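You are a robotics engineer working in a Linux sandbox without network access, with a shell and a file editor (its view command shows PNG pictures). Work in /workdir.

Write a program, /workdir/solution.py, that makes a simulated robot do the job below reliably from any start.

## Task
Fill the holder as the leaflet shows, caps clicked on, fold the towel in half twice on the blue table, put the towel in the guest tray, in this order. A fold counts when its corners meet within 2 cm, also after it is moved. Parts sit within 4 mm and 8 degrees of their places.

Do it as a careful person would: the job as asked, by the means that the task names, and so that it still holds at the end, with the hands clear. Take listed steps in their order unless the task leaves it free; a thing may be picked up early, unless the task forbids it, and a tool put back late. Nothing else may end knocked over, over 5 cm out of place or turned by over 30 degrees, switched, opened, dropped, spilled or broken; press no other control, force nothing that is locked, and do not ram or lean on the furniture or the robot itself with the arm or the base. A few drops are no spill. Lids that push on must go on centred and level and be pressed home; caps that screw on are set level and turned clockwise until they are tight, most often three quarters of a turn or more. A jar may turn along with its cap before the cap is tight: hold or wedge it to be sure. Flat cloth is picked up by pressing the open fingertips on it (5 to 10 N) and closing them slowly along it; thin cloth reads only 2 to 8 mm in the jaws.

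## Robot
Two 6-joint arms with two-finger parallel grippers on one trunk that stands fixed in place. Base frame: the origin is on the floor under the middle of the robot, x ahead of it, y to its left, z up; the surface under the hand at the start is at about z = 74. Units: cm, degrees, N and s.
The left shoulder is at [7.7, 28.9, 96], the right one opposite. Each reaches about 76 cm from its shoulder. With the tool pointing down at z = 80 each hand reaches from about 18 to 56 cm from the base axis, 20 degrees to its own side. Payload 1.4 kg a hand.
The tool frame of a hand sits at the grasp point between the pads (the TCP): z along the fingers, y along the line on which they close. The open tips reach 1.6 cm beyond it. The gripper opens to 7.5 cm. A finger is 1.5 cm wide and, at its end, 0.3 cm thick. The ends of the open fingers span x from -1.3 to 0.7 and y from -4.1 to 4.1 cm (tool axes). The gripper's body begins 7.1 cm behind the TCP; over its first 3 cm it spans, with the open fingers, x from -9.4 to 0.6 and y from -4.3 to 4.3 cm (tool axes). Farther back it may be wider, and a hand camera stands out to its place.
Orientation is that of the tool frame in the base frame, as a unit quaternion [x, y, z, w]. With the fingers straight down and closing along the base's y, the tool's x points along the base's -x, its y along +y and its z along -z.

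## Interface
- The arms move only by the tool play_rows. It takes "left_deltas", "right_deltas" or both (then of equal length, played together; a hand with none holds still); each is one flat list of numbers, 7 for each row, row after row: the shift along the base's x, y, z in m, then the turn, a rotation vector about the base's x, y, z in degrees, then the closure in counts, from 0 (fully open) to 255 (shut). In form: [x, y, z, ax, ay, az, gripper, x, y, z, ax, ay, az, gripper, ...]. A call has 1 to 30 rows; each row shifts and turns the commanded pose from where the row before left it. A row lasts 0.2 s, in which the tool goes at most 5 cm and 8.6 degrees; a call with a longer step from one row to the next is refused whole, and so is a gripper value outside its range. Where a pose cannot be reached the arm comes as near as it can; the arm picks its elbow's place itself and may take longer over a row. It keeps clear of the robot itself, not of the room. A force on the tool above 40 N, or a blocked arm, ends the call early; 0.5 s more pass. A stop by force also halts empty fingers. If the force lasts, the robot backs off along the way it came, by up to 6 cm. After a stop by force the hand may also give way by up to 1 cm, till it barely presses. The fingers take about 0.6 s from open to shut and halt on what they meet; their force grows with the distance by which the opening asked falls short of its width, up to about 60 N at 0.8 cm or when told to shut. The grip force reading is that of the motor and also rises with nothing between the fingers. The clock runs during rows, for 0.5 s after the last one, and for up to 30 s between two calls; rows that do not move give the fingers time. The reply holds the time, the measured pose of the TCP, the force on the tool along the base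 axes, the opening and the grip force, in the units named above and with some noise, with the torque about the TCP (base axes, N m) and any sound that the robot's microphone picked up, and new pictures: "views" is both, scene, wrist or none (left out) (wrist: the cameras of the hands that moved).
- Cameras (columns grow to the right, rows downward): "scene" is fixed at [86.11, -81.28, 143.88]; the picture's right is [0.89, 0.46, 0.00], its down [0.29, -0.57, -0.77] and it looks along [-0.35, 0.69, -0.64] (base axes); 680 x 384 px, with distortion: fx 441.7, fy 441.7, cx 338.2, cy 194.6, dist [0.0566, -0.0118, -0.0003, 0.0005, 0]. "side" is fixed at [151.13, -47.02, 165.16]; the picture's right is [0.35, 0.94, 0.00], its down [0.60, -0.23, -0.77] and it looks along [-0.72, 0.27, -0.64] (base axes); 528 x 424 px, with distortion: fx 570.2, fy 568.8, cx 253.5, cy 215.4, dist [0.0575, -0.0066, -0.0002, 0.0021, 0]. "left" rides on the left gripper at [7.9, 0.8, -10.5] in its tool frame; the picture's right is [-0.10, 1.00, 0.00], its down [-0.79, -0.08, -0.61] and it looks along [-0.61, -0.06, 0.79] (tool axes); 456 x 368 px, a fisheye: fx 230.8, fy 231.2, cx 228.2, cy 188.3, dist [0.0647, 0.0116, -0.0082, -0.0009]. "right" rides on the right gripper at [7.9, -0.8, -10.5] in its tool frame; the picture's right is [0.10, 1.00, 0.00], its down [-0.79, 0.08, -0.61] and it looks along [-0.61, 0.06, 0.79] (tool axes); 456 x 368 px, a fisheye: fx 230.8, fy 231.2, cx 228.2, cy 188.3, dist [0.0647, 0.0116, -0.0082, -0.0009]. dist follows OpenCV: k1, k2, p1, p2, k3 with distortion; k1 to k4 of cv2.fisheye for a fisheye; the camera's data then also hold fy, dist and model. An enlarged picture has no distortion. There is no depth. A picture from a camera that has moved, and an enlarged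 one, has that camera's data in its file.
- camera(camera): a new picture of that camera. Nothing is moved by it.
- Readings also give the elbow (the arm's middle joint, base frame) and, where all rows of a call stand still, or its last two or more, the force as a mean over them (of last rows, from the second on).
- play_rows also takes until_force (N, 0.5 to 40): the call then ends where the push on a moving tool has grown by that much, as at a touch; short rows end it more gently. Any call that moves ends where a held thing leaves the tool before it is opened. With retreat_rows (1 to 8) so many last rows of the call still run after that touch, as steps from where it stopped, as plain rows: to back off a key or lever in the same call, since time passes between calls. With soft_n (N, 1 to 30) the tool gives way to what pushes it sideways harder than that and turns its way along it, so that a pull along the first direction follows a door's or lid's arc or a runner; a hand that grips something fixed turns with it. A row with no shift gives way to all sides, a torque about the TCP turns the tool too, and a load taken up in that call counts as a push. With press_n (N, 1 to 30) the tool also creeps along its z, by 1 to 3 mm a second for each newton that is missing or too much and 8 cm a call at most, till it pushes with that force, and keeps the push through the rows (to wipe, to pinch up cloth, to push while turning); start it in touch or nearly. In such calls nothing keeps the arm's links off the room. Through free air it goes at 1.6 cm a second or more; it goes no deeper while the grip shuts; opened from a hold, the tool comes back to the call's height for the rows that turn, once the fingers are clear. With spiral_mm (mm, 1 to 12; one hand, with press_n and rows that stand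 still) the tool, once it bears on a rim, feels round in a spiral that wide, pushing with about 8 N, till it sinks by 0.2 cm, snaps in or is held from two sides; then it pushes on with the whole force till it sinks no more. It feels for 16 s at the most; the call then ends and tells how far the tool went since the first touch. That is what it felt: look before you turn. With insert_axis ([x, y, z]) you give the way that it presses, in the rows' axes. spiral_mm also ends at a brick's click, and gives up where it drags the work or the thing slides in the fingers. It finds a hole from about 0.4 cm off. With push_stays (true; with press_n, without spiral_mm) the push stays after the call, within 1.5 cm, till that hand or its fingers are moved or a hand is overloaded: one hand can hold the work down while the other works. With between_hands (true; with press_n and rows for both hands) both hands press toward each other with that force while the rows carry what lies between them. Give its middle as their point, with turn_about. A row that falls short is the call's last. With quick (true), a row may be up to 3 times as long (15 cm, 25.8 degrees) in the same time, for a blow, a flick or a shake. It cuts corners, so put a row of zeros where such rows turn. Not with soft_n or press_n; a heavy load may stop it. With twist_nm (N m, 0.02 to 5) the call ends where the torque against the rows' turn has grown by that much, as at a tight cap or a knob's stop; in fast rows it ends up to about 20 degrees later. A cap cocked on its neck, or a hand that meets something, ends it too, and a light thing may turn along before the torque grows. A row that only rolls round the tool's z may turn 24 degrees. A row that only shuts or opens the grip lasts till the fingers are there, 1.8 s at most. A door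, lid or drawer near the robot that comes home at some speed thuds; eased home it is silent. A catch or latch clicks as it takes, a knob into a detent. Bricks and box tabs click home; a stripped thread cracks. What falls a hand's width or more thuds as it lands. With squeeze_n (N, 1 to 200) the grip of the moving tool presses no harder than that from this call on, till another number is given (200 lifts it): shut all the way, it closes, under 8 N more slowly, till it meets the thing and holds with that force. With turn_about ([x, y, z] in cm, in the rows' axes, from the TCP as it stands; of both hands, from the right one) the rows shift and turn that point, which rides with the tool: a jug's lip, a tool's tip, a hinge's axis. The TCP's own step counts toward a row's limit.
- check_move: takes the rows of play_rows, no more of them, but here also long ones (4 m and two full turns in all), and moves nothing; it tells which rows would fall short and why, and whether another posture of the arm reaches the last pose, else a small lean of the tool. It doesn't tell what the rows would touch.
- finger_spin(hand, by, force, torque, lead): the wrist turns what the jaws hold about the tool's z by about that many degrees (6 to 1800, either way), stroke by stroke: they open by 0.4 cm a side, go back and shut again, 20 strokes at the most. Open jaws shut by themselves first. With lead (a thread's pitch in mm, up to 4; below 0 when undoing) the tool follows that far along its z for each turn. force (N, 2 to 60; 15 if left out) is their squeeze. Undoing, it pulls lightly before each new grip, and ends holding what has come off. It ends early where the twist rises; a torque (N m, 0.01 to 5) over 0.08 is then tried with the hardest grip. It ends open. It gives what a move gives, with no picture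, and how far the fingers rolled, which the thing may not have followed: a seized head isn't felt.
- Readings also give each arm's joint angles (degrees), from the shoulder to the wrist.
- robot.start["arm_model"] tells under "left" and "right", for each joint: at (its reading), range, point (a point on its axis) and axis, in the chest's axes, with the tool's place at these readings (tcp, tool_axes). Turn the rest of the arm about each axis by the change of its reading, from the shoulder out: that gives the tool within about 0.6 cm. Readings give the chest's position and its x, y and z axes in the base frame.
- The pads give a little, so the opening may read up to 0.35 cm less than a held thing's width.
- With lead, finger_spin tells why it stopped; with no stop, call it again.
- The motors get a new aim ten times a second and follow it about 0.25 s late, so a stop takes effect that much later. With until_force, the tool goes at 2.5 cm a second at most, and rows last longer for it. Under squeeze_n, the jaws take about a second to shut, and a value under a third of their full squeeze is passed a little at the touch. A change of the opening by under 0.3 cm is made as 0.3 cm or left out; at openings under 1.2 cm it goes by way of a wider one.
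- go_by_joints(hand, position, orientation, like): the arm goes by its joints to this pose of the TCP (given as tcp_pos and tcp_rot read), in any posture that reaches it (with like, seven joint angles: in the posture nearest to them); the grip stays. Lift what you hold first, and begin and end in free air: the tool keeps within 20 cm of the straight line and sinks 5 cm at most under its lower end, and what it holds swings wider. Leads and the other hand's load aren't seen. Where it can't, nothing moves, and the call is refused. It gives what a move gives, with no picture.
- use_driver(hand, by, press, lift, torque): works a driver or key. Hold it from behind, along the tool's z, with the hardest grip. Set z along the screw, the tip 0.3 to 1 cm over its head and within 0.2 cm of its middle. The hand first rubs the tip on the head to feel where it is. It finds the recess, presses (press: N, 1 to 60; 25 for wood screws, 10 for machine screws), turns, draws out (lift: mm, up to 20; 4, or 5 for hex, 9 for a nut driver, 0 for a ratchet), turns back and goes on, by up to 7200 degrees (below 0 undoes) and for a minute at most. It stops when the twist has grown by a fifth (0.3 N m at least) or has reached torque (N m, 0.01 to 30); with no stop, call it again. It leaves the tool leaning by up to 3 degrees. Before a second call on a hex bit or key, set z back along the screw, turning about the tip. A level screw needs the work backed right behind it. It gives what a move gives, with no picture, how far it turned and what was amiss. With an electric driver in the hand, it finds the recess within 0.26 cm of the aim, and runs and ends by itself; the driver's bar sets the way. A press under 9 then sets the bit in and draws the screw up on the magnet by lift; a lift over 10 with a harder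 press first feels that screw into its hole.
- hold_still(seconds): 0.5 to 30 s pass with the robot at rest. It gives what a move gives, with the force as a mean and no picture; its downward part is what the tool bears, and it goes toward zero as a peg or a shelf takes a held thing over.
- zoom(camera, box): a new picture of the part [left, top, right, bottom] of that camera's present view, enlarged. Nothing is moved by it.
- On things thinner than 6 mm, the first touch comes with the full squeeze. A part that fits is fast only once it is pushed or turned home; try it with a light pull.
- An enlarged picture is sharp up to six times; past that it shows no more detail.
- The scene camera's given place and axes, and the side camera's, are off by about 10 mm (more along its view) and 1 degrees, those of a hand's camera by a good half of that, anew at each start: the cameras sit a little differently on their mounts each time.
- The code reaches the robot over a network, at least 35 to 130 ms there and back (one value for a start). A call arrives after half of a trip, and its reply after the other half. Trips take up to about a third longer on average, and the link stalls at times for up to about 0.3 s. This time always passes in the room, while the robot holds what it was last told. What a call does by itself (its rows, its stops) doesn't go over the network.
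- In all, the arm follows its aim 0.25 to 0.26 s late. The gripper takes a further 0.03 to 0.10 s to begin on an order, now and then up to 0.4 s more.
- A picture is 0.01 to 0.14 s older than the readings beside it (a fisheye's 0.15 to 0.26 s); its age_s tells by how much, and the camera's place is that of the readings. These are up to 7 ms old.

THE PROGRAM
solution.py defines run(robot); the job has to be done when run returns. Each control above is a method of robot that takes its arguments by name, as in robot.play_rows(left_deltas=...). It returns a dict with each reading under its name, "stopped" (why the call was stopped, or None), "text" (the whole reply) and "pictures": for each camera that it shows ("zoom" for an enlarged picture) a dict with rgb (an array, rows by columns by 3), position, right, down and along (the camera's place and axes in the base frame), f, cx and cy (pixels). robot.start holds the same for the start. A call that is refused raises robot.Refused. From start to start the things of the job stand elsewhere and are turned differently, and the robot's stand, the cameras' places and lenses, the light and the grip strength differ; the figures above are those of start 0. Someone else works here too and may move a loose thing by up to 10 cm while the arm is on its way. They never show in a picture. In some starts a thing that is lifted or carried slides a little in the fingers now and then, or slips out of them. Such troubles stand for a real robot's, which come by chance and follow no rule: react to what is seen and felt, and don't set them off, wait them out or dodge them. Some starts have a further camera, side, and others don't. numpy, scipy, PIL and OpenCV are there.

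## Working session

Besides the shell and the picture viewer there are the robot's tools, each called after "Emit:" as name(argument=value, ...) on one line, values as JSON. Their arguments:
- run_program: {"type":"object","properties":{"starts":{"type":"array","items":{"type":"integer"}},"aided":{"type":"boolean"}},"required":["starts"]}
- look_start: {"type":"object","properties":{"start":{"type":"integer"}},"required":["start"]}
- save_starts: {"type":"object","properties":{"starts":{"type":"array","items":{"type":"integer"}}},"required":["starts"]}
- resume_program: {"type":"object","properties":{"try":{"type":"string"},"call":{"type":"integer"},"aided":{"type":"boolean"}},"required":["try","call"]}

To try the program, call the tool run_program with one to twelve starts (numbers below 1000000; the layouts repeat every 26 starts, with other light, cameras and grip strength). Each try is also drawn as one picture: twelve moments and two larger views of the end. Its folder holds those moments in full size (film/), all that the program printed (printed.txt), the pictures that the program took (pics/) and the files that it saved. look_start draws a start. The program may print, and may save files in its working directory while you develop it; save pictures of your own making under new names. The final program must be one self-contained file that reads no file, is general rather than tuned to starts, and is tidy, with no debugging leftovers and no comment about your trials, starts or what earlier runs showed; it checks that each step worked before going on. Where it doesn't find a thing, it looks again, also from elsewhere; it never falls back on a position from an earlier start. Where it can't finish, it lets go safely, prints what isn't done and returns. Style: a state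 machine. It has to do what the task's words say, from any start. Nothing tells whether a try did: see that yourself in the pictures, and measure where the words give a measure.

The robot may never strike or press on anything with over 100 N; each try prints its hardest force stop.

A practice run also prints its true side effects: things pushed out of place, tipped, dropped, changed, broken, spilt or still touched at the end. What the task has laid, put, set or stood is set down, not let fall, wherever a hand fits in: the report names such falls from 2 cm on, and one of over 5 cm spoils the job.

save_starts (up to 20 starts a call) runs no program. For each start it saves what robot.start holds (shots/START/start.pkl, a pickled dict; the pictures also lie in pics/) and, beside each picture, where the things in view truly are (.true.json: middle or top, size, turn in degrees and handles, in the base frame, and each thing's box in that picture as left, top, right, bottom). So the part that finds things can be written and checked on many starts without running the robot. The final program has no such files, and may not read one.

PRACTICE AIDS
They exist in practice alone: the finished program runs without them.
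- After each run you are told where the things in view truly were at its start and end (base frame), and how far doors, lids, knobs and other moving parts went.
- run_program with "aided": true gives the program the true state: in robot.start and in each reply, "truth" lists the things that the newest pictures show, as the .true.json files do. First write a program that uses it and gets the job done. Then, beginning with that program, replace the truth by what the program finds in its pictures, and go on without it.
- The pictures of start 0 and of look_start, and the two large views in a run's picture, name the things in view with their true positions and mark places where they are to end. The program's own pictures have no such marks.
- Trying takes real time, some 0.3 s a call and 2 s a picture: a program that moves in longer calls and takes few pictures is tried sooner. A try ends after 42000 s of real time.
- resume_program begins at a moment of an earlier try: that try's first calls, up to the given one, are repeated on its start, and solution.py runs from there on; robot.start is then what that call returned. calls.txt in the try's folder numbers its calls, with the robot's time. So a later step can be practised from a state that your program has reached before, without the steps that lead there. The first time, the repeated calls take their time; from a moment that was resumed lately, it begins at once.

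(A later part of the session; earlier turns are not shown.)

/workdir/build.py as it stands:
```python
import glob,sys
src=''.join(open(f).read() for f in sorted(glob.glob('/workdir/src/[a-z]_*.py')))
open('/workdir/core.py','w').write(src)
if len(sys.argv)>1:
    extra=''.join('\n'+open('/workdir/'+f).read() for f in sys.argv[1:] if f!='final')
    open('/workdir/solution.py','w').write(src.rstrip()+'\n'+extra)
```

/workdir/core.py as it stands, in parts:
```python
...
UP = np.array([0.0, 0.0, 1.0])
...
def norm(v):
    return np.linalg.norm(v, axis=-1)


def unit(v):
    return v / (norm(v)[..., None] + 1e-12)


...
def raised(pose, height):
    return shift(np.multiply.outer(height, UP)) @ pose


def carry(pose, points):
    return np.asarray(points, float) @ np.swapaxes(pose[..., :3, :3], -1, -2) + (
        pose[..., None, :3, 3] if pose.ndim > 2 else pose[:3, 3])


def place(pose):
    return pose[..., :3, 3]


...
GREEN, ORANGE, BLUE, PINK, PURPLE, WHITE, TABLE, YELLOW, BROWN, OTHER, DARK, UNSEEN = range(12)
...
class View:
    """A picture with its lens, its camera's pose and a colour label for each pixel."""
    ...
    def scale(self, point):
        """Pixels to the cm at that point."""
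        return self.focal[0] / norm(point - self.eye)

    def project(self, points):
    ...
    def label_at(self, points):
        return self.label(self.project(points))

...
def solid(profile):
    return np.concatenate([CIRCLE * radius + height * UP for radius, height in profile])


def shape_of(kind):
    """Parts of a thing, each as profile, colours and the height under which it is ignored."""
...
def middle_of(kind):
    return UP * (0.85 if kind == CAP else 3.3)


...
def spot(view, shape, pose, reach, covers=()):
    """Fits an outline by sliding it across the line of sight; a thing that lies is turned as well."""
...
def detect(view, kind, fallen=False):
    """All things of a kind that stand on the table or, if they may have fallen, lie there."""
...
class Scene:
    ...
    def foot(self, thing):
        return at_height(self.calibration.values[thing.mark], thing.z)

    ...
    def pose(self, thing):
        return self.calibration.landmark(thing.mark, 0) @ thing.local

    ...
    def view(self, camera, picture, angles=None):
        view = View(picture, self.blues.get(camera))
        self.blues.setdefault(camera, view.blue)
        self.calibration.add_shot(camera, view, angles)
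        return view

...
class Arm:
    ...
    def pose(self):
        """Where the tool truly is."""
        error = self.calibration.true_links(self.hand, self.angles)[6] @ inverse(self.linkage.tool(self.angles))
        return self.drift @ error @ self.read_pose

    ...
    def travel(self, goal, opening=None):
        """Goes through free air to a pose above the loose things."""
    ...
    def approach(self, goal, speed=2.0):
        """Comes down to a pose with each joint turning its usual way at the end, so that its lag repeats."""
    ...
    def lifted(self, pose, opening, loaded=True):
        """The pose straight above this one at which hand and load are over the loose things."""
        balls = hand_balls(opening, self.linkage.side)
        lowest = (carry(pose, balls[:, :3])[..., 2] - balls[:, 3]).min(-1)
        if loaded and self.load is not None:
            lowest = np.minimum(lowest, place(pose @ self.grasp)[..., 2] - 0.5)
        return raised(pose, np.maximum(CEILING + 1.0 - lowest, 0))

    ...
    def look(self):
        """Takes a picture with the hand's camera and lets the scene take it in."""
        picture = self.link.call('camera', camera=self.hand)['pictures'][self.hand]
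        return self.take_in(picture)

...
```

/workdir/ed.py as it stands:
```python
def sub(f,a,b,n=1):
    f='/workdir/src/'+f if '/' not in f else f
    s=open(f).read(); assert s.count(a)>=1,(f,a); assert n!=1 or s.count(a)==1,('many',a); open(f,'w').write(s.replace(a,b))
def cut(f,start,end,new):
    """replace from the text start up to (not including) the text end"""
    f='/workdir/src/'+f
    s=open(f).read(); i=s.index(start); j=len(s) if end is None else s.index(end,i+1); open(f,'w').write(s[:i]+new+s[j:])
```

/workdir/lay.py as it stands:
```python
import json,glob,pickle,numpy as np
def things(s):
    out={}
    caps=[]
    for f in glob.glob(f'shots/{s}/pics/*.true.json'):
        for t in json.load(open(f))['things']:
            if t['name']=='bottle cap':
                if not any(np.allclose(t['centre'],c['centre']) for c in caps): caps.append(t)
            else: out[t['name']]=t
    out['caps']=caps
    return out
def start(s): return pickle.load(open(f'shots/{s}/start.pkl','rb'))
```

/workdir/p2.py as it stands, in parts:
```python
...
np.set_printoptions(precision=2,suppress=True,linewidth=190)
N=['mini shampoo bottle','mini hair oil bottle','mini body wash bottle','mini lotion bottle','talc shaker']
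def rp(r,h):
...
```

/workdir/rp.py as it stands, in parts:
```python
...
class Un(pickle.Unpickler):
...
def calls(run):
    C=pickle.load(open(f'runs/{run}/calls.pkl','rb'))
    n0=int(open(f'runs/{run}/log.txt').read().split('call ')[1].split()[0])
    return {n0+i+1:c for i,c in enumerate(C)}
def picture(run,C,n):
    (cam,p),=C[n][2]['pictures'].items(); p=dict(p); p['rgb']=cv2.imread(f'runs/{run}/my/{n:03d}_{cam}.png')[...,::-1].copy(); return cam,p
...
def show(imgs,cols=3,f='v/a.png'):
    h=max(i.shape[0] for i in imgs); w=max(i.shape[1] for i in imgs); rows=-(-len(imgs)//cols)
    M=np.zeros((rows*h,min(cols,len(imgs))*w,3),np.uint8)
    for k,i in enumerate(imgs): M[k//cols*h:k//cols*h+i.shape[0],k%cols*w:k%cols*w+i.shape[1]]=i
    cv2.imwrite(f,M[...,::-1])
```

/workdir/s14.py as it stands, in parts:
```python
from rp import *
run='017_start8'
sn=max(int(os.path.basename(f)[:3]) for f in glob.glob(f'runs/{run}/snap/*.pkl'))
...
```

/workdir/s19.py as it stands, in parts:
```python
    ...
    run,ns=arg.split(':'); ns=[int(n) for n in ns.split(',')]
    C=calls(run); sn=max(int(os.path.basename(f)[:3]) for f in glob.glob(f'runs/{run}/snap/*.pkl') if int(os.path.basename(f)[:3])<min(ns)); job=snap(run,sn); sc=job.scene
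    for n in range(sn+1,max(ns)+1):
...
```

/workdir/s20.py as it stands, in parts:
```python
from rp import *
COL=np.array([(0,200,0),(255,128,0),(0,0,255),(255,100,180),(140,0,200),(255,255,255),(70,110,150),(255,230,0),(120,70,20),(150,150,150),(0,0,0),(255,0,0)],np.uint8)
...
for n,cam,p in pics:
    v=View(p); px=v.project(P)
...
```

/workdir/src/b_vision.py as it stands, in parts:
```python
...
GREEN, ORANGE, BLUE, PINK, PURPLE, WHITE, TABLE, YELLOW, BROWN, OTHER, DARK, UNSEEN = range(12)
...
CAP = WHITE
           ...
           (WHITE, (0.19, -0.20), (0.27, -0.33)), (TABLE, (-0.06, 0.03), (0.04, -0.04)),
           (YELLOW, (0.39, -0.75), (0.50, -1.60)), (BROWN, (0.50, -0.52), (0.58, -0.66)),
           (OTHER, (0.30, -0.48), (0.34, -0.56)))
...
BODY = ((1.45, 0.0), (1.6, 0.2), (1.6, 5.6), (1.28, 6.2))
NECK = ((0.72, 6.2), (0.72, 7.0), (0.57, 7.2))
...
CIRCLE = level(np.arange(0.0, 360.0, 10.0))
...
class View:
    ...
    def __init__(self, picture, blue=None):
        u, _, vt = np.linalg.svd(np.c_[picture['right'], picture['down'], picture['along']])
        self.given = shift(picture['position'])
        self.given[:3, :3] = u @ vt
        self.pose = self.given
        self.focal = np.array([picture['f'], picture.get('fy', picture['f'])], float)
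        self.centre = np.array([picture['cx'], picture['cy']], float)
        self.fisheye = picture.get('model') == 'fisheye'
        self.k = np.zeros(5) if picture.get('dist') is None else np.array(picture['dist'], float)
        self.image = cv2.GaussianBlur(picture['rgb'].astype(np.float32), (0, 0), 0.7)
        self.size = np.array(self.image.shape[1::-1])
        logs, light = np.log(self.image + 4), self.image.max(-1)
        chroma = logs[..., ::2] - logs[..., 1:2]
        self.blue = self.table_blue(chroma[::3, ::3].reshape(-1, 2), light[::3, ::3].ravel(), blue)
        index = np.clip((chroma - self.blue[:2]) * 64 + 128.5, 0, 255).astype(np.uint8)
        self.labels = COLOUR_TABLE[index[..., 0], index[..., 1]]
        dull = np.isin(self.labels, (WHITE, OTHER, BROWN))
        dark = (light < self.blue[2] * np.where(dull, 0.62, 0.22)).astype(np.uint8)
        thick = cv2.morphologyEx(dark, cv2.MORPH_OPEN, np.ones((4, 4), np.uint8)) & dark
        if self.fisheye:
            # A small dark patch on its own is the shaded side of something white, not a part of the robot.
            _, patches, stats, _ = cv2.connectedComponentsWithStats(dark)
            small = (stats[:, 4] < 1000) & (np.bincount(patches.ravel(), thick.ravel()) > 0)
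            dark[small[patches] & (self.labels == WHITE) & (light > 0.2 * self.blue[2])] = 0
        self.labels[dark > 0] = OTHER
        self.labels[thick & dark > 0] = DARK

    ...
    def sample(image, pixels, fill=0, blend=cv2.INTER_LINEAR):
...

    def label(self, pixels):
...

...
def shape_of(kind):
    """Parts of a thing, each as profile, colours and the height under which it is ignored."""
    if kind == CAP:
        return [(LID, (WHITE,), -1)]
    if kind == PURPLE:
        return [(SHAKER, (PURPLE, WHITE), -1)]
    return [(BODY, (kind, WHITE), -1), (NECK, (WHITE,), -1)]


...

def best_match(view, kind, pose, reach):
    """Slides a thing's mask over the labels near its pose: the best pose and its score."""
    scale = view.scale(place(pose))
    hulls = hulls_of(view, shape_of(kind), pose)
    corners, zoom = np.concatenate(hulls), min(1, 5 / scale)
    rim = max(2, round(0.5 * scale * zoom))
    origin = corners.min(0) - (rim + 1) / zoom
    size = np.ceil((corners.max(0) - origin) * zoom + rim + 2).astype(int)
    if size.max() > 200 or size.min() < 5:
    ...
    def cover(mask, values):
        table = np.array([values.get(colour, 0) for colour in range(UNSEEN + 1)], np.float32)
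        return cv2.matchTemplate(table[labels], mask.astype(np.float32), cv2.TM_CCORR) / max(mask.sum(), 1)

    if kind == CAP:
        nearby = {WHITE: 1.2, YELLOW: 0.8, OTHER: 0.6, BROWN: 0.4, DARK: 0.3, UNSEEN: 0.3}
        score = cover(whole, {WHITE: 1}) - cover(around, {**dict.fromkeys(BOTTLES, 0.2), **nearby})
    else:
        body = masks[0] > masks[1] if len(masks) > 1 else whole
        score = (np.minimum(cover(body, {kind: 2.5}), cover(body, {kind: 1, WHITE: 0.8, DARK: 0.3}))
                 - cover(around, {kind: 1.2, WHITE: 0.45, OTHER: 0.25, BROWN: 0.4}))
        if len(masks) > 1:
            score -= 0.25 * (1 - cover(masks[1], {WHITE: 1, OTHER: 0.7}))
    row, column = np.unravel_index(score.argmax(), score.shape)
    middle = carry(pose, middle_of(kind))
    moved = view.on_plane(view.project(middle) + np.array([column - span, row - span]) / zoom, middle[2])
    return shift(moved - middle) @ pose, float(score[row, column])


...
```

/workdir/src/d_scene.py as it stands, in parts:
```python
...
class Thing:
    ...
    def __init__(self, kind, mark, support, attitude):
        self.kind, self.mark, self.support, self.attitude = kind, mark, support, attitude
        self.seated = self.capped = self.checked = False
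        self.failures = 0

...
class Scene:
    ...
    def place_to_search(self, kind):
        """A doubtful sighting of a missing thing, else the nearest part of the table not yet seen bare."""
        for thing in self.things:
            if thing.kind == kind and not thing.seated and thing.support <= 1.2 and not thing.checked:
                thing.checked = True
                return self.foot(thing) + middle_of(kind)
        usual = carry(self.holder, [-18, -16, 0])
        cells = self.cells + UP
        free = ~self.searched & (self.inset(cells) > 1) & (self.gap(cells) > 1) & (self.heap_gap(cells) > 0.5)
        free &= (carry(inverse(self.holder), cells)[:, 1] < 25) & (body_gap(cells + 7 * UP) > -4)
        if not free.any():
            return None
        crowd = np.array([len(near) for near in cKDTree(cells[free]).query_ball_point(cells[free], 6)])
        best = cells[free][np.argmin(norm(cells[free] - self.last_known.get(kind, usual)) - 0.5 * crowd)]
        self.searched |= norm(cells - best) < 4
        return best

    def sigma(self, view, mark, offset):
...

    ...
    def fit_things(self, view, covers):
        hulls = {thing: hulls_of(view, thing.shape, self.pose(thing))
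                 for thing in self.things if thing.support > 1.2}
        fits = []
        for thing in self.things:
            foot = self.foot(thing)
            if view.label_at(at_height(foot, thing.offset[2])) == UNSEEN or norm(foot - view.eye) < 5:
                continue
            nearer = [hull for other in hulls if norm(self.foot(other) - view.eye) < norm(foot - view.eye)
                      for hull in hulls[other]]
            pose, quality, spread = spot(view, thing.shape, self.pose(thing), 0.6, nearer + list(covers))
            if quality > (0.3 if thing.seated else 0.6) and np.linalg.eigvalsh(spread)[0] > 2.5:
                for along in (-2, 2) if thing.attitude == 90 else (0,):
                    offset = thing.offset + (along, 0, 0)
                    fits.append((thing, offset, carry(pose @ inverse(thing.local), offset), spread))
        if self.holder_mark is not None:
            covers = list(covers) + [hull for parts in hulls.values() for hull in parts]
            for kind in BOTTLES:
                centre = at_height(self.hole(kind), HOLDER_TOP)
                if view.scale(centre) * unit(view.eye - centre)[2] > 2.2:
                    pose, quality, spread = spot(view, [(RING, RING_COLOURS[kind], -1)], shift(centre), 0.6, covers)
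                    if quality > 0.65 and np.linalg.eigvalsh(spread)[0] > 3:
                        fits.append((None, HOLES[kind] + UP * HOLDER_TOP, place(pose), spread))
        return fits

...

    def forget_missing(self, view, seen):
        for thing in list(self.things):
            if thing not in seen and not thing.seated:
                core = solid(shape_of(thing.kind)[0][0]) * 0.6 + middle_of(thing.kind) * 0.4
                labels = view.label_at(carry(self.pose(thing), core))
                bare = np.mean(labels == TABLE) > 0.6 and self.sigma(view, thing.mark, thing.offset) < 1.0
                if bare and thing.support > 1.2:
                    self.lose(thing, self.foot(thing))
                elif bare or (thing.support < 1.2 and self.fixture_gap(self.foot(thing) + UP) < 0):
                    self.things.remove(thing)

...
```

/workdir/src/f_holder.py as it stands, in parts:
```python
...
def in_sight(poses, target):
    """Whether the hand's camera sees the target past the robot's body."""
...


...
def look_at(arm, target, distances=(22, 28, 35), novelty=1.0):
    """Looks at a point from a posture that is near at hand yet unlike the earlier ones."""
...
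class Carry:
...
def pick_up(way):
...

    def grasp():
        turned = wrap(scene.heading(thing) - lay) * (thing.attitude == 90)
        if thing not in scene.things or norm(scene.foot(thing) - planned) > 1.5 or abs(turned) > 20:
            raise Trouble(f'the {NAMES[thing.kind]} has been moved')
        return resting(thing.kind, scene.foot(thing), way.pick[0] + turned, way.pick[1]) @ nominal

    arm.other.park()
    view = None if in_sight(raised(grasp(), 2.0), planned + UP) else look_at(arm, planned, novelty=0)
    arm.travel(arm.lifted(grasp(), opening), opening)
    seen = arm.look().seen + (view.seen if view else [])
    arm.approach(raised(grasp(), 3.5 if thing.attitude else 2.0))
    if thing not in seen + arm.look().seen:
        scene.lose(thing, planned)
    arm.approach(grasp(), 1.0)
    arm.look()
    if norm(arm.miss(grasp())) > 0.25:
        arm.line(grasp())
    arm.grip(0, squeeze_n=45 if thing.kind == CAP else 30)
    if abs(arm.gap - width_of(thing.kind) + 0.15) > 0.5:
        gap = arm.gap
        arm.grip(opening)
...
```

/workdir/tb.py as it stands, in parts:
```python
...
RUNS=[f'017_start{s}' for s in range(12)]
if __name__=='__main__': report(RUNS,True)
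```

View /workdir/v/a.png

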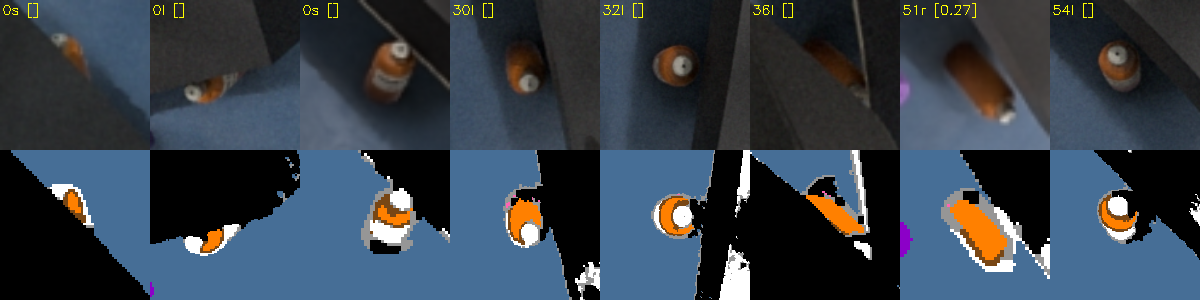

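```bash
cd /workdir && cat > tb2.py <<'E'
"""fit quality of the thing being picked, in the logged close looks; and first-sight detection rates"""
from rp import *
from multiprocessing import Pool
def one(run):
    C=calls(run); out=[]
    for f in sorted(glob.glob(f'runs/{run}/snap/*.pkl')):
        job,state,sn=Un(open(f,'rb')).load()
        if state!='pick': continue
        sc=job.scene; t=job.way.thing; k=0
        for n in range(sn+1,sn+9):
            if n not in C or k==2: break
            if C[n][0]=='camera':
                cam,p=picture(run,C,n); arm=job.left if cam=='left' else job.right
                v=sc.view(cam,p,arm.angles); pose,q,s=spot(v,t.shape,sc.pose(t),0.6); k+=1
                d=[x.quality for x in detect(v,t.kind) if norm(x.pixel-v.project(carry(pose,middle_of(t.kind))))<15]
                out.append((run,n,t.kind,q,np.linalg.eigvalsh(s)[0],max(d,default=0)))
            else: job.link.readings.update(C[n][2])
    return out
if __name__=='__main__':
    runs=[r.split('/')[1] for r in sorted(glob.glob('runs/01[78]_start*'))]
    with Pool(2) as P: R=sum(P.map(one,runs),[])
    A=np.array([r[2:] for r in R])
    for k in range(6):
        a=A[A[:,0]==k]; print(k,len(a),'q pct',np.percentile(a[:,1],[3,10,25,50]),'<0.6: %d'%(a[:,1]<.6).sum(),'<0.45: %d'%(a[:,1]<.45).sum(),'det0 %d'%(a[:,3]==0).sum(),'det med %.2f'%np.median(a[:,3]))
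    print([(r[0][2:].replace('_start',':'),r[1],r[2],round(r[3],2),round(r[4])) for r in R if r[3]<0.45])
E
time python tb2.py
```

```text
0 44 q pct [0.55 0.62 0.67 0.75] <0.6: 4 <0.45: 1 det0 3 det med 0.59
1 52 q pct [0.14 0.36 0.58 0.8 ] <0.6: 14 <0.45: 10 det0 9 det med 0.42
2 48 q pct [0.46 0.49 0.61 0.71] <0.6: 11 <0.45: 1 det0 7 det med 0.41
3 48 q pct [0.43 0.56 0.69 0.78] <0.6: 6 <0.45: 2 det0 11 det med 0.55
4 52 q pct [0.47 0.58 0.65 0.78] <0.6: 7 <0.45: 2 det0 11 det med 0.51
5 198 q pct [0.69 0.8  0.96 1.  ] <0.6: 3 <0.45: 2 det0 9 det med 0.90
[('7:1', 88, 1, 0.38, 7), ('7:10', 92, 1, 0.39, 8), ('7:4', 225, 5, 0.0, 0), ('7:4', 227, 5, 0.0, 0), ('7:5', 90, 1, 0.36, 5), ('7:5', 103, 1, 0.4, 6), ('7:9', 116, 0, 0.4, 8), ('8:13', 52, 4, 0.44, 2), ('8:13', 59, 2, 0.34, 11), ('8:14', 28, 3, 0.41, 5), ('8:14', 30, 3, 0.32, 7), ('8:14', 114, 4, 0.44, 8), ('8:16', 142, 1, 0.34, 7), ('8:16', 144, 1, 0.14, 4), ('8:16', 153, 1, 0.33, 4), ('8:16', 155, 1, 0.13, 2), ('8:16', 173, 1, 0.38, 10), ('8:16', 175, 1, 0.12, 2)]
real	0m10.122s
user	0m15.718s
sys	0m2.143s
```

```bash
cd /workdir && cat > e1.py <<'E'
from ed import *
sub('b_vision.py',"dull = np.isin(self.labels, (WHITE, OTHER, BROWN))","dull = np.isin(self.labels, (WHITE, OTHER))")
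sub('b_vision.py',"(BROWN, (0.50, -0.52), (0.58, -0.66))","(BROWN, (0.52, -0.36), (0.58, -0.66))")
sub('b_vision.py',"    return [(BODY, (kind, WHITE), -1), (NECK, (WHITE,), -1)]","    return [(BODY, (kind, WHITE) + (BROWN,) * (kind == ORANGE), -1), (NECK, (WHITE,), -1)]")
sub('b_vision.py',"""        score = (np.minimum(cover(body, {kind: 2.5}), cover(body, {kind: 1, WHITE: 0.8, DARK: 0.3}))
""","""        shades = {kind: 1, WHITE: 0.8, DARK: 0.3, OTHER: 0.3, BROWN: 0.9 * (kind == ORANGE)}
        score = (np.minimum(cover(body, {kind: 2.5, BROWN: shades[BROWN]}), cover(body, shades))
""")
E
python e1.py; python build.py; python tb2.py;python s20.py 018_start18 "(18.2,33.6,77.6)" 1
```

```text
0 44 q pct [0.55 0.62 0.67 0.75] <0.6: 4 <0.45: 1 det0 3 det med 0.59
1 52 q pct [0.3  0.45 0.63 0.83] <0.6: 11 <0.45: 6 det0 7 det med 0.60
2 48 q pct [0.46 0.49 0.61 0.71] <0.6: 11 <0.45: 1 det0 7 det med 0.41
3 48 q pct [0.42 0.57 0.7  0.78] <0.6: 7 <0.45: 2 det0 12 det med 0.55
4 52 q pct [0.47 0.58 0.65 0.78] <0.6: 7 <0.45: 2 det0 9 det med 0.54
5 198 q pct [0.69 0.8  0.96 1.  ] <0.6: 3 <0.45: 2 det0 9 det med 0.90
[('7:1', 88, 1, 0.39, 7), ('7:10', 92, 1, 0.39, 8), ('7:4', 225, 5, 0.0, 0), ('7:4', 227, 5, 0.0, 0), ('7:9', 116, 0, 0.4, 8), ('8:13', 52, 4, 0.44, 2), ('8:13', 59, 2, 0.34, 11), ('8:14', 28, 3, 0.38, 5), ('8:14', 30, 3, 0.25, 5), ('8:14', 114, 4, 0.44, 8), ('8:16', 144, 1, 0.24, 3), ('8:16', 153, 1, 0.45, 6), ('8:16', 155, 1, 0.21, 2), ('8:16', 175, 1, 0.35, 9)]
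8
```

View /workdir/v/a.png

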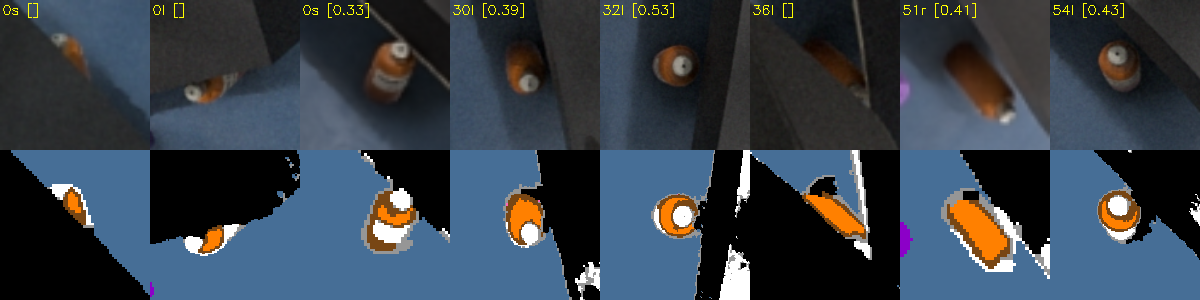

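```bash
cd /workdir && cat > e1.py <<'E'
from ed import *
sub('d_scene.py',"""            if quality > (0.3 if thing.seated else 0.6) and np.linalg.eigvalsh(spread)[0] > 2.5:
""","""            firmness = np.linalg.eigvalsh(spread)[0]
            if firmness > 2.5 and quality > (0.3 if thing.seated else 0.36 if firmness > 5.5 else 0.6):
""")
sub('d_scene.py',"""    def forget_missing(self, view, seen):
        for thing in list(self.things):
            if thing not in seen and not thing.seated:
                core = solid(shape_of(thing.kind)[0][0]) * 0.6 + middle_of(thing.kind) * 0.4
                labels = view.label_at(carry(self.pose(thing), core))
                bare = np.mean(labels == TABLE) > 0.6 and self.sigma(view, thing.mark, thing.offset) < 1.0
""","""    def share(self, view, thing, colours):
        \"\"\"How much of a thing's core shows these colours.\"\"\"
        core = solid(shape_of(thing.kind)[0][0]) * 0.6 + middle_of(thing.kind) * 0.4
        return np.isin(view.label_at(carry(self.pose(thing), core)), colours).mean()

    def shows(self, view, thing):
        return thing in view.seen or self.share(view, thing, shape_of(thing.kind)[0][1]) > 0.9

    def forget_missing(self, view, seen):
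        for thing in list(self.things):
            if thing not in seen and not thing.seated:
                bare = self.share(view, thing, TABLE) > 0.6 and self.sigma(view, thing.mark, thing.offset) < 1.0
""")
sub('d_scene.py',"""thing.support <= 1.2 and not thing.checked:
                thing.checked = True
""","""thing.support <= 1.2 and thing.checks < 1 + 2 * thing.support:
                thing.checks += 1
""")
sub('d_scene.py',"""        self.seated = self.capped = self.checked = False
        self.failures = 0""","""        self.seated = self.capped = False
        self.failures = self.checks = 0""")
sub('f_holder.py',"""    view = None if in_sight(raised(grasp(), 2.0), planned + UP) else look_at(arm, planned, novelty=0)
    arm.travel(arm.lifted(grasp(), opening), opening)
    seen = arm.look().seen + (view.seen if view else [])
    arm.approach(raised(grasp(), 3.5 if thing.attitude else 2.0))
    if thing not in seen + arm.look().seen:
""","""    views = [] if in_sight(raised(grasp(), 2.0), planned + UP) else [look_at(arm, planned, novelty=0)]
    arm.travel(arm.lifted(grasp(), opening), opening)
    views.append(arm.look())
    arm.approach(raised(grasp(), 3.5 if thing.attitude else 2.0))
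    views.append(arm.look())
    if not any(view and scene.shows(view, thing) for view in views):
""")
E
python e1.py; python build.py; for s in 20 23; do grep -n -E "TROUBLE|way |things|check_load" runs/018_start$s/log.txt | cut -c1-260 | awk '/left the tool/{f=1} f' | head -14; echo; done
```

```text
320:   TROUBLE the left arm stopped: stopped in row 10 (left hand): the held thing left the tool; the commanded pose is now the measured one
327:   things [(4, [58.1, -13.3], 21.2), (3, [58.0, -7.9], 22.8), (2, [58.2, -2.3], 20.4), (1, [58.3, 3.3], 22.8), (0, [58.2, 9.1], 20.4)]
333:   things [(4, [58.1, -13.2], 22.0), (3, [58.0, -7.9], 23.6), (2, [58.2, -2.3], 21.2), (1, [58.3, 3.4], 23.6), (0, [58.2, 9.1], 21.2), (5, [56.9, 16.2], 0.9)]
338:   things [(4, [58.0, -13.3], 22.8), (3, [58.0, -7.9], 24.4), (2, [58.1, -2.3], 22.0), (1, [58.3, 3.4], 24.4), (0, [58.2, 9.1], 22.0), (5, [56.8, 16.2], 1.7)]
340:   way cap left slant 30.0 [-60.2   0. ] [-21.83   0.  ] cost 5.9 final True at [56.82 16.19 74.  ] to [58.21  9.09 81.  ]
352:239 camera left pick_up>check_load>look
353:      check_load [0.64 0.   1.97] foot [56.44 16.08 83.26] [('bottle cap', [55.7, 16.3, 84.1], 179)]
356:241 camera left bring>check_load>look
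357:      check_load [0.64 0.   1.97] foot [58.23  9.37 84.54] [('bottle cap', [57.5, 9.6, 85.4], 180)]
373:253 camera left fit_in>check_load>look
374:      check_load [0.64 0.   1.97] foot [57.93  9.15 84.03] [('bottle cap', [57.2, 9.3, 84.8], 179)]
393:267 camera left fit_in>check_load>look
394:      check_load [0.64 0.   1.97] foot [58.01  9.27 84.1 ] [('bottle cap', [57.3, 9.4, 84.9], 179)]
416:283 camera left fit_in>check_load>look

258:   TROUBLE the left arm stopped: stopped in row 9 (left hand): the held thing left the tool; the commanded pose is now the measured one
261:   way cap left slant 30.0 [-0.92  0.  ] [-22.96   0.  ] cost 5.1 final True at [48.06 29.32 74.  ] to [57.36  8.25 81.  ]
273:186 camera left pick_up>check_load>look
274:      check_load [0.77 0.   2.01] foot [47.86 29.39 83.5 ] [('bottle cap', [48.1, 29.0, 84.4], 1)]
277:188 camera left bring>check_load>look
278:      check_load [0.77 0.   2.01] foot [57.47  8.32 84.79] [('bottle cap', [57.7, 8.1, 85.6], 1)]
299:   way cap left slant 20.0 [48.61  0.  ] [-17.54   0.  ] cost 5.0 final True at [29.33 45.51 74.  ] to [57.2  13.82 81.  ]
311:212 camera left pick_up>check_load>look
312:      check_load [0.35 0.   1.99] foot [29.3  45.48 84.07] [('bottle cap', [29.3, 45.1, 85.0], 0)]
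315:214 camera left bring>check_load>look
316:      check_load [0.35 0.   1.99] foot [57.38 13.89 84.72] [('bottle cap', [57.5, 13.8, 85.5], 0)]
330:   way cap left slant -46.0 [354.79 -90.  ] [93.41  0.  ] cost 8.4 final True at [62.62 27.   74.  ] to [57.35 19.47 81.  ]
342:233 camera left pick_up>check_load>look
343:      check_load [-1.11  0.    1.79] foot [63.24 26.99 83.8 ] [('bottle cap', [62.6, 26.7, 83.8], 89)]
```

```bash
cd /workdir && cat > s21.py <<'E'
from rp import *
ims=[]
for run,P,lo,hi in (('018_start20',(56.2,16.3,74.9),224,238),('018_start23',(62.6,26.7,75.2),175,232)):
    C=calls(run)
    for n in range(lo,hi+1):
        if C[n][0]=='camera':
            cam,p=picture(run,C,n); v=View(p); P=np.array(P); px=v.project(P)
            if (px>10).all() and (px<v.size-10).all() and (P-v.eye)@v.pose[:3,2]>0 and norm(P-v.eye)<38:
                r=int(4*v.scale(P)); x,y=px.astype(int)
                im=cv2.resize(np.pad(p['rgb'],((r,r),(r,r),(0,0)))[y:y+2*r,x:x+2*r],(200,200),interpolation=cv2.INTER_CUBIC)
                cv2.putText(im,f'{n} d{norm(P-v.eye):.0f}',(2,14),0,.45,(255,255,0)); ims.append(im)
show(ims,9)
E
python s21.py
```

```text
(no output)
```

View /workdir/v/a.png

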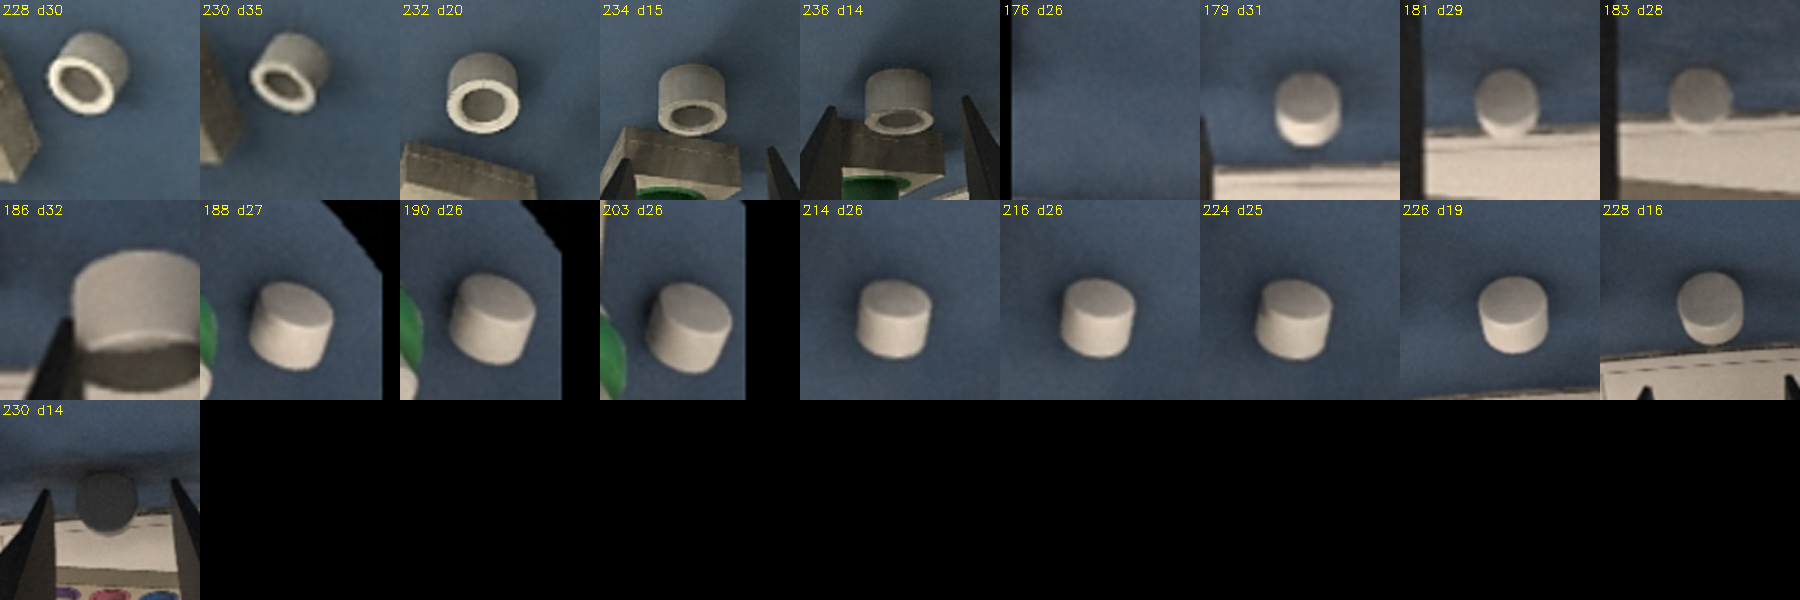

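```bash
cd /workdir && grep -n "attitude" src/*.py | cut -c1-170
```

```text
src/b_vision.py:165:def resting(kind, foot, heading=0.0, attitude=0.0):
src/b_vision.py:166:    """The pose of a thing over this point, tipped toward the heading by the attitude (0: it stands)."""
src/b_vision.py:167:    middle, angle = middle_of(kind), np.radians(attitude)
src/b_vision.py:169:    return raised(shift(foot), height) @ turn(2, heading) @ turn(1, attitude) @ shift(-middle)
src/b_vision.py:317:        self.heading, self.attitude = (azimuth(pose[:3, 2]), 90) if pose[2, 2] < 0.5 else (0, 0)
src/b_vision.py:340:    found.sort(key=lambda sighting: sighting.attitude / 900 - sighting.quality)
src/d_scene.py:61:    def __init__(self, kind, mark, support, attitude):
src/d_scene.py:62:        self.kind, self.mark, self.support, self.attitude = kind, mark, support, attitude
src/d_scene.py:73:        return resting(self.kind, UP * self.z, 0, self.attitude)
src/d_scene.py:83:        if self.attitude == 90:
src/d_scene.py:135:    def add(self, kind, foot, support, sigma=30.0, heading=0.0, attitude=0):
src/d_scene.py:136:        if attitude == -90:
src/d_scene.py:137:            heading, attitude = heading + 180, 90
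src/d_scene.py:138:        self.things.append(Thing(kind, self.calibration.add_landmark(*foot[:2], heading, sigma, 10), support, attitude))
src/d_scene.py:261:            if thing.kind == sighting.kind and thing.attitude % 180 == sighting.attitude:
src/d_scene.py:311:                for along in (-2, 2) if thing.attitude == 90 else (0,):
src/d_scene.py:381:                      and (thing.support > 1.2 or thing.kind != kind or thing.attitude == sighting.attitude)]
src/d_scene.py:390:            thing = self.add(kind, point, sighting.quality, 30.0, sighting.heading, sighting.attitude)
src/f_holder.py:57:def stances(arm, foot, attitude, heading=None):
src/f_holder.py:58:    """Headings and attitudes under which a thing can be gripped; a thing yet to be laid points away."""
src/f_holder.py:60:    if attitude != 90:
src/f_holder.py:61:        return grid(around, [attitude])
src/f_holder.py:67:def grasp_options(arms, kind, foot, margin, skip, attitude=0, heading=None):
src/f_holder.py:71:        choices = np.array([(slant, *stance) for slant in SLANTS for stance in stances(arm, foot, attitude, heading)
src/f_holder.py:73:        slant, headings, attitudes = choices.T
src/f_holder.py:74:        poses = resting(kind, foot, headings, attitudes) @ grasp_on(kind, slant)
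src/f_holder.py:87:                 + 6 / np.clip(slack[usable], 1, 12) + abs(wrap(slant - attitudes)[usable] - 5) / 25
src/f_holder.py:107:    return grasp_options(arms, thing.kind, scene.foot(thing), 2.4, [thing], thing.attitude, scene.heading(thing))
src/f_holder.py:115:def relay(arms, thing, picks, puts=None, attitude=0):
src/f_holder.py:119:    room = np.minimum(scene.gap(spots + UP, [thing]), scene.heap_gap(spots + UP)) - 2.5 * (attitude == 90)
src/f_holder.py:123:        usual = [abs(norm(spots[:, :2] - arm.linkage.base[:2]) - (34 if attitude else 42 + 0.3 * slant))
src/f_holder.py:124:                 for arm, slant in options if attitude or abs(slant) < 90]
src/f_holder.py:130:            there = grasp_options(arms, thing.kind, target, 2.4, [thing], attitude)
src/f_holder.py:150:    if way is None and thing.attitude:
src/f_holder.py:162:        turned = wrap(scene.heading(thing) - lay) * (thing.attitude == 90)
src/f_holder.py:171:    arm.approach(raised(grasp(), 3.5 if thing.attitude else 2.0))
```

```bash
cd /workdir && cat > e1.py <<'E'
from ed import *
sub('b_vision.py','''def best_match(''','''def end_contrast(view, kind, pose):
    """Which end faces the camera (0: foot, 1: top) and how much it stands out from a plain face."""
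    end = int((view.eye - place(pose)) @ pose[:3, 2] > 0)
    centre = middle_of(kind) * 2 * end
    sight = view.eye - carry(pose, centre)
    if unit(sight) @ pose[:3, 2] * (2 * end - 1) * view.focal[0] / norm(sight) < 4.5:
        return end, None
    core, holes, rim = (np.log(view.sample(view.image, view.project(carry(pose, CIRCLE * radius + centre))).sum(-1) + 9)
                        for radius in (0.4, 0.75, 1.05))
    if kind == CAP:
        return end, abs(np.median(rim) - np.median(core))
    return end, np.median(holes[::-1] * 0 + rim) - np.percentile(holes, 15)


def best_match(''')
E
python e1.py; python build.py; cat > tb3.py <<'E'
from rp import *
from multiprocessing import Pool
def one(run):
    C=calls(run); out=[]
    for f in sorted(glob.glob(f'runs/{run}/snap/*.pkl')):
        job,state,sn=Un(open(f,'rb')).load()
        if state!='pick': continue
        sc=job.scene; k=0
        for n in range(sn+1,sn+9):
            if n not in C or k==2: break
            if C[n][0]=='camera':
                cam,p=picture(run,C,n); arm=job.left if cam=='left' else job.right
                v=sc.view(cam,p,arm.angles); k+=1
                for t in sc.things:
                    if t.kind in(CAP,PURPLE) and not t.seated and v.label_at(sc.foot(t))!=UNSEEN:
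                        pose,q,s=spot(v,t.shape,sc.pose(t),0.6)
                        if q>.6:
                            e,c=end_contrast(v,t.kind,pose)
                            if c is not None: out.append((run,n,t.kind,e,c,t.attitude,v.scale(place(pose))))
            else: job.link.readings.update(C[n][2])
    return out
if __name__=='__main__':
    runs=[r.split('/')[1] for r in sorted(glob.glob('runs/01[78]_start*'))]
    with Pool(2) as P: R=sum(P.map(one,runs),[])
    A=np.array([r[2:] for r in R])
    for k in (4,5):
        a=A[A[:,0]==k]; print(k,len(a),np.percentile(a[:,2],[0,3,10,50,90,97,99,100]))
    print([(r[0][2:].replace('_start',':'),r[1],r[3],round(r[4],2),r[5],round(r[6])) for r in R if r[2]==5 and (r[4]>0.08 or r[5])])
    print([(r[0][2:].replace('_start',':'),r[1],r[3],round(r[4],2),r[5],round(r[6])) for r in R if r[2]==4 and (r[4]<0.1 or r[5])][:30])
E
python tb3.py
```

```text
4 25 [0.05 0.06 0.08 0.12 0.17 0.21 0.22 0.23]
5 390 [0.   0.   0.   0.02 0.07 0.12 0.62 1.27]
[('7:1', 175, 1, 0.08, 0, 11), ('7:10', 109, 1, 0.08, 0, 9), ('7:11', 29, 1, 0.09, 0, 11), ('7:11', 31, 1, 0.11, 0, 13), ('7:2', 31, 1, 0.23, 0, 9), ('7:2', 110, 1, 0.3, 0, 10), ('7:2', 151, 1, 0.21, 0, 8), ('7:5', 101, 1, 0.14, 0, 9), ('7:6', 31, 1, 1.27, 0, 10), ('7:7', 236, 1, 0.1, 0, 15), ('7:8', 222, 1, 0.09, 0, 15), ('7:9', 58, 1, 0.08, 0, 16), ('8:12', 95, 1, 0.09, 0, 9), ('8:12', 135, 1, 0.22, 0, 11), ('8:13', 59, 1, 0.1, 0, 12), ('8:14', 75, 1, 0.09, 0, 10), ('8:15', 160, 1, 0.09, 0, 8), ('8:15', 247, 1, 0.1, 0, 15), ('8:20', 131, 1, 0.09, 0, 11), ('8:20', 232, 1, 0.74, 0, 11), ('8:20', 234, 1, 0.52, 0, 15), ('8:20', 346, 1, 0.74, 0.0, 11), ('8:20', 348, 1, 0.51, 0.0, 15), ('8:20', 454, 1, 0.75, 0.0, 11), ('8:20', 456, 1, 0.61, 0.0, 15), ('8:21', 134, 1, 0.08, 0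, 9), ('8:21', 134, 1, 0.09, 0, 8), ('8:22', 165, 1, 0.1, 0, 9), ('8:22', 167, 1, 0.09, 0, 11), ('8:23', 226, 1, 0.01, 90, 12), ('8:23', 228, 1, 0.01, 90, 14)]
[('7:11', 29, 1, 0.05, 0, 12), ('7:2', 33, 1, 0.09, 0, 13), ('7:3', 31, 1, 0.07, 0, 14), ('7:8', 28, 1, 0.08, 0, 12), ('8:12', 71, 1, 0.09, 0.0, 11), ('8:15', 29, 1, 0.06, 0, 13)]
```

```bash
cd /workdir && cat > s21.py <<'E'
from rp import *
ims=[]
for run in ('017_start2','017_start3','017_start8','018_start12','018_start15','018_start21'):
    C=calls(run); P=np.array(lay.things(int(run.split('start')[1]))['talc shaker']['centre']); k=0
    for n in C:
        if C[n][0]=='camera':
            cam,p=picture(run,C,n); v=View(p); px=v.project(P)
            if (px>30).all() and (px<v.size-30).all() and (P-v.eye)@v.pose[:3,2]>0 and norm(P-v.eye)<24 and k<3 and n<120:
                r=int(5*v.scale(P)); x,y=px.astype(int); k+=1
                im=cv2.resize(np.pad(p['rgb'],((r,r),(r,r),(0,0)))[y:y+2*r,x:x+2*r],(200,200),interpolation=cv2.INTER_CUBIC)
                cv2.putText(im,f'{n} d{norm(P-v.eye):.0f}',(2,14),0,.45,(255,255,0)); ims.append(im)
show(ims,9)
E
python s21.py
```

```text
(no output)
```

View /workdir/v/a.png

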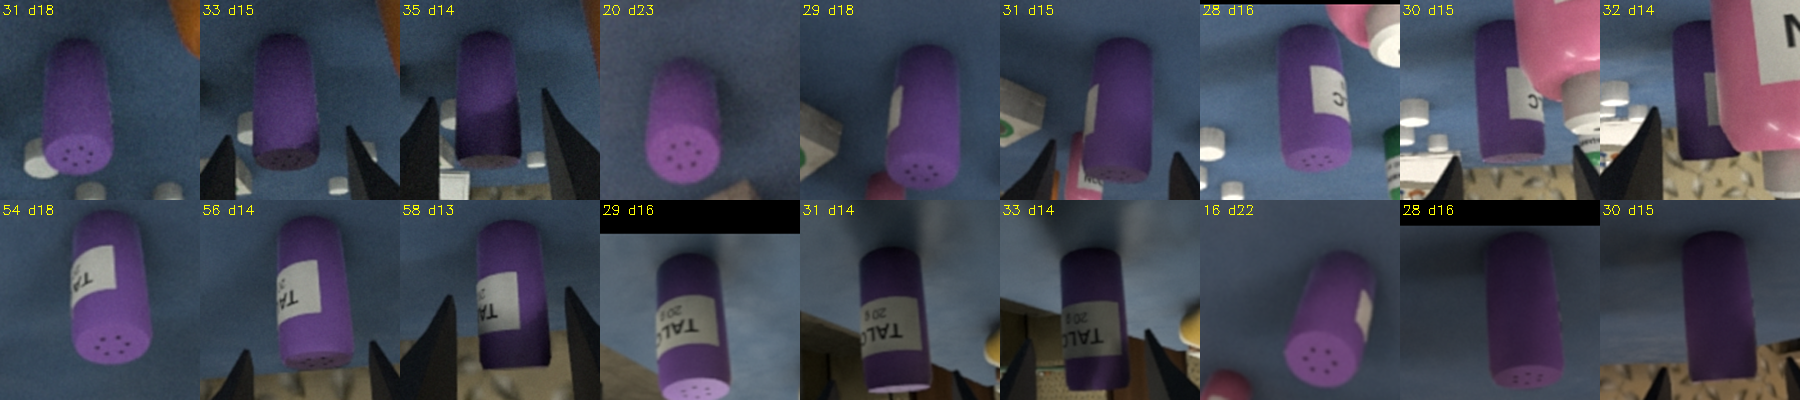

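```bash
cd /workdir && cat > e1.py <<'E'
from ed import *
cut('b_vision.py','def end_contrast(','def best_match(','''def end_vote(view, kind, pose):
    """Looks at the end that faces the camera: 1 if it suits this pose, -1 if it is the other end, else 0.

    The foot of a cap shows its dark bore, the top of the shaker its six holes.
    """
    top = (view.eye - place(pose)) @ pose[:3, 2] > 0
    centre = middle_of(kind) * 2 * top
    sight = view.eye - carry(pose, centre)
    sharpness = unit(sight) @ pose[:3, 2] * (1 if top else -1) * view.focal[0] / norm(sight)
    pixels = view.project(carry(pose, CIRCLE * np.array([0.4, 0.68, 0.8, 1.05])[:, None, None] + centre))
    if kind not in (CAP, PURPLE) or sharpness < (4 if kind == CAP else 6) or np.mean(view.label(pixels[3]) == kind) < 0.9:
        return 0
    light = np.log(view.sample(view.image, pixels).sum(-1) + 9)
    if kind == CAP:
        bore = np.median(light[3]) - np.median(light[0])
        marked = int(bore > 0.28) - int(abs(bore) < 0.1)
        return -marked if top else marked
    holes = abs(np.fft.rfft(light[1:3])[:, 6]).max() / 18
    global DBG; DBG = holes, abs(np.fft.rfft(light[1:3])[:, [4,5,7,8]]).max() / 18, sharpness
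    marked = int(holes > 0.025) - int(holes < 0.012)
    return marked if top else -marked


''')
E
python e1.py; python build.py; python - <<'E'
s=open('/workdir/tb3.py').read()
s=s.replace("""                            e,c=end_contrast(v,t.kind,pose)
                            if c is not None: out.append((run,n,t.kind,e,c,t.attitude,v.scale(place(pose))))""","""                            core.DBG=None; e=end_vote(v,t.kind,pose); out.append((run,n,t.kind,e,core.DBG))""")
s=s[:s.index("    A=np")]+"""    for k in (4,5): print(k,[sum(r[2]==k and r[3]==e for r in R) for e in (-1,0,1)],[r[:2] for r in R if r[2]==k and r[3]==-1])
    print(np.array([r[4] for r in R if r[4]]).T*[[100],[100],[1]])
"""
open('/workdir/tb3.py','w').write(s)
E
python tb3.py
```

```text
4 [0, 36, 16] []
5 [7, 302, 399] [('017_start2', 110), ('018_start20', 232), ('018_start20', 234), ('018_start20', 346), ('018_start20', 348), ('018_start20', 454), ('018_start20', 456)]
[[ 7.92  6.14  5.86  5.38 11.98 12.56 10.24  8.01  8.45  9.52  5.46  5.64  9.72 10.81  7.96  6.26]
 [ 4.47  3.96  4.37  3.75  6.65  7.44  6.16  6.3   4.49  4.58  3.34  4.78  4.98  8.7   5.42  3.06]
 [ 8.91  6.68  8.67  8.02  9.83  8.98  9.37  8.48 10.07  9.07 10.83 11.44 10.36 11.19  8.14  7.54]]
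```

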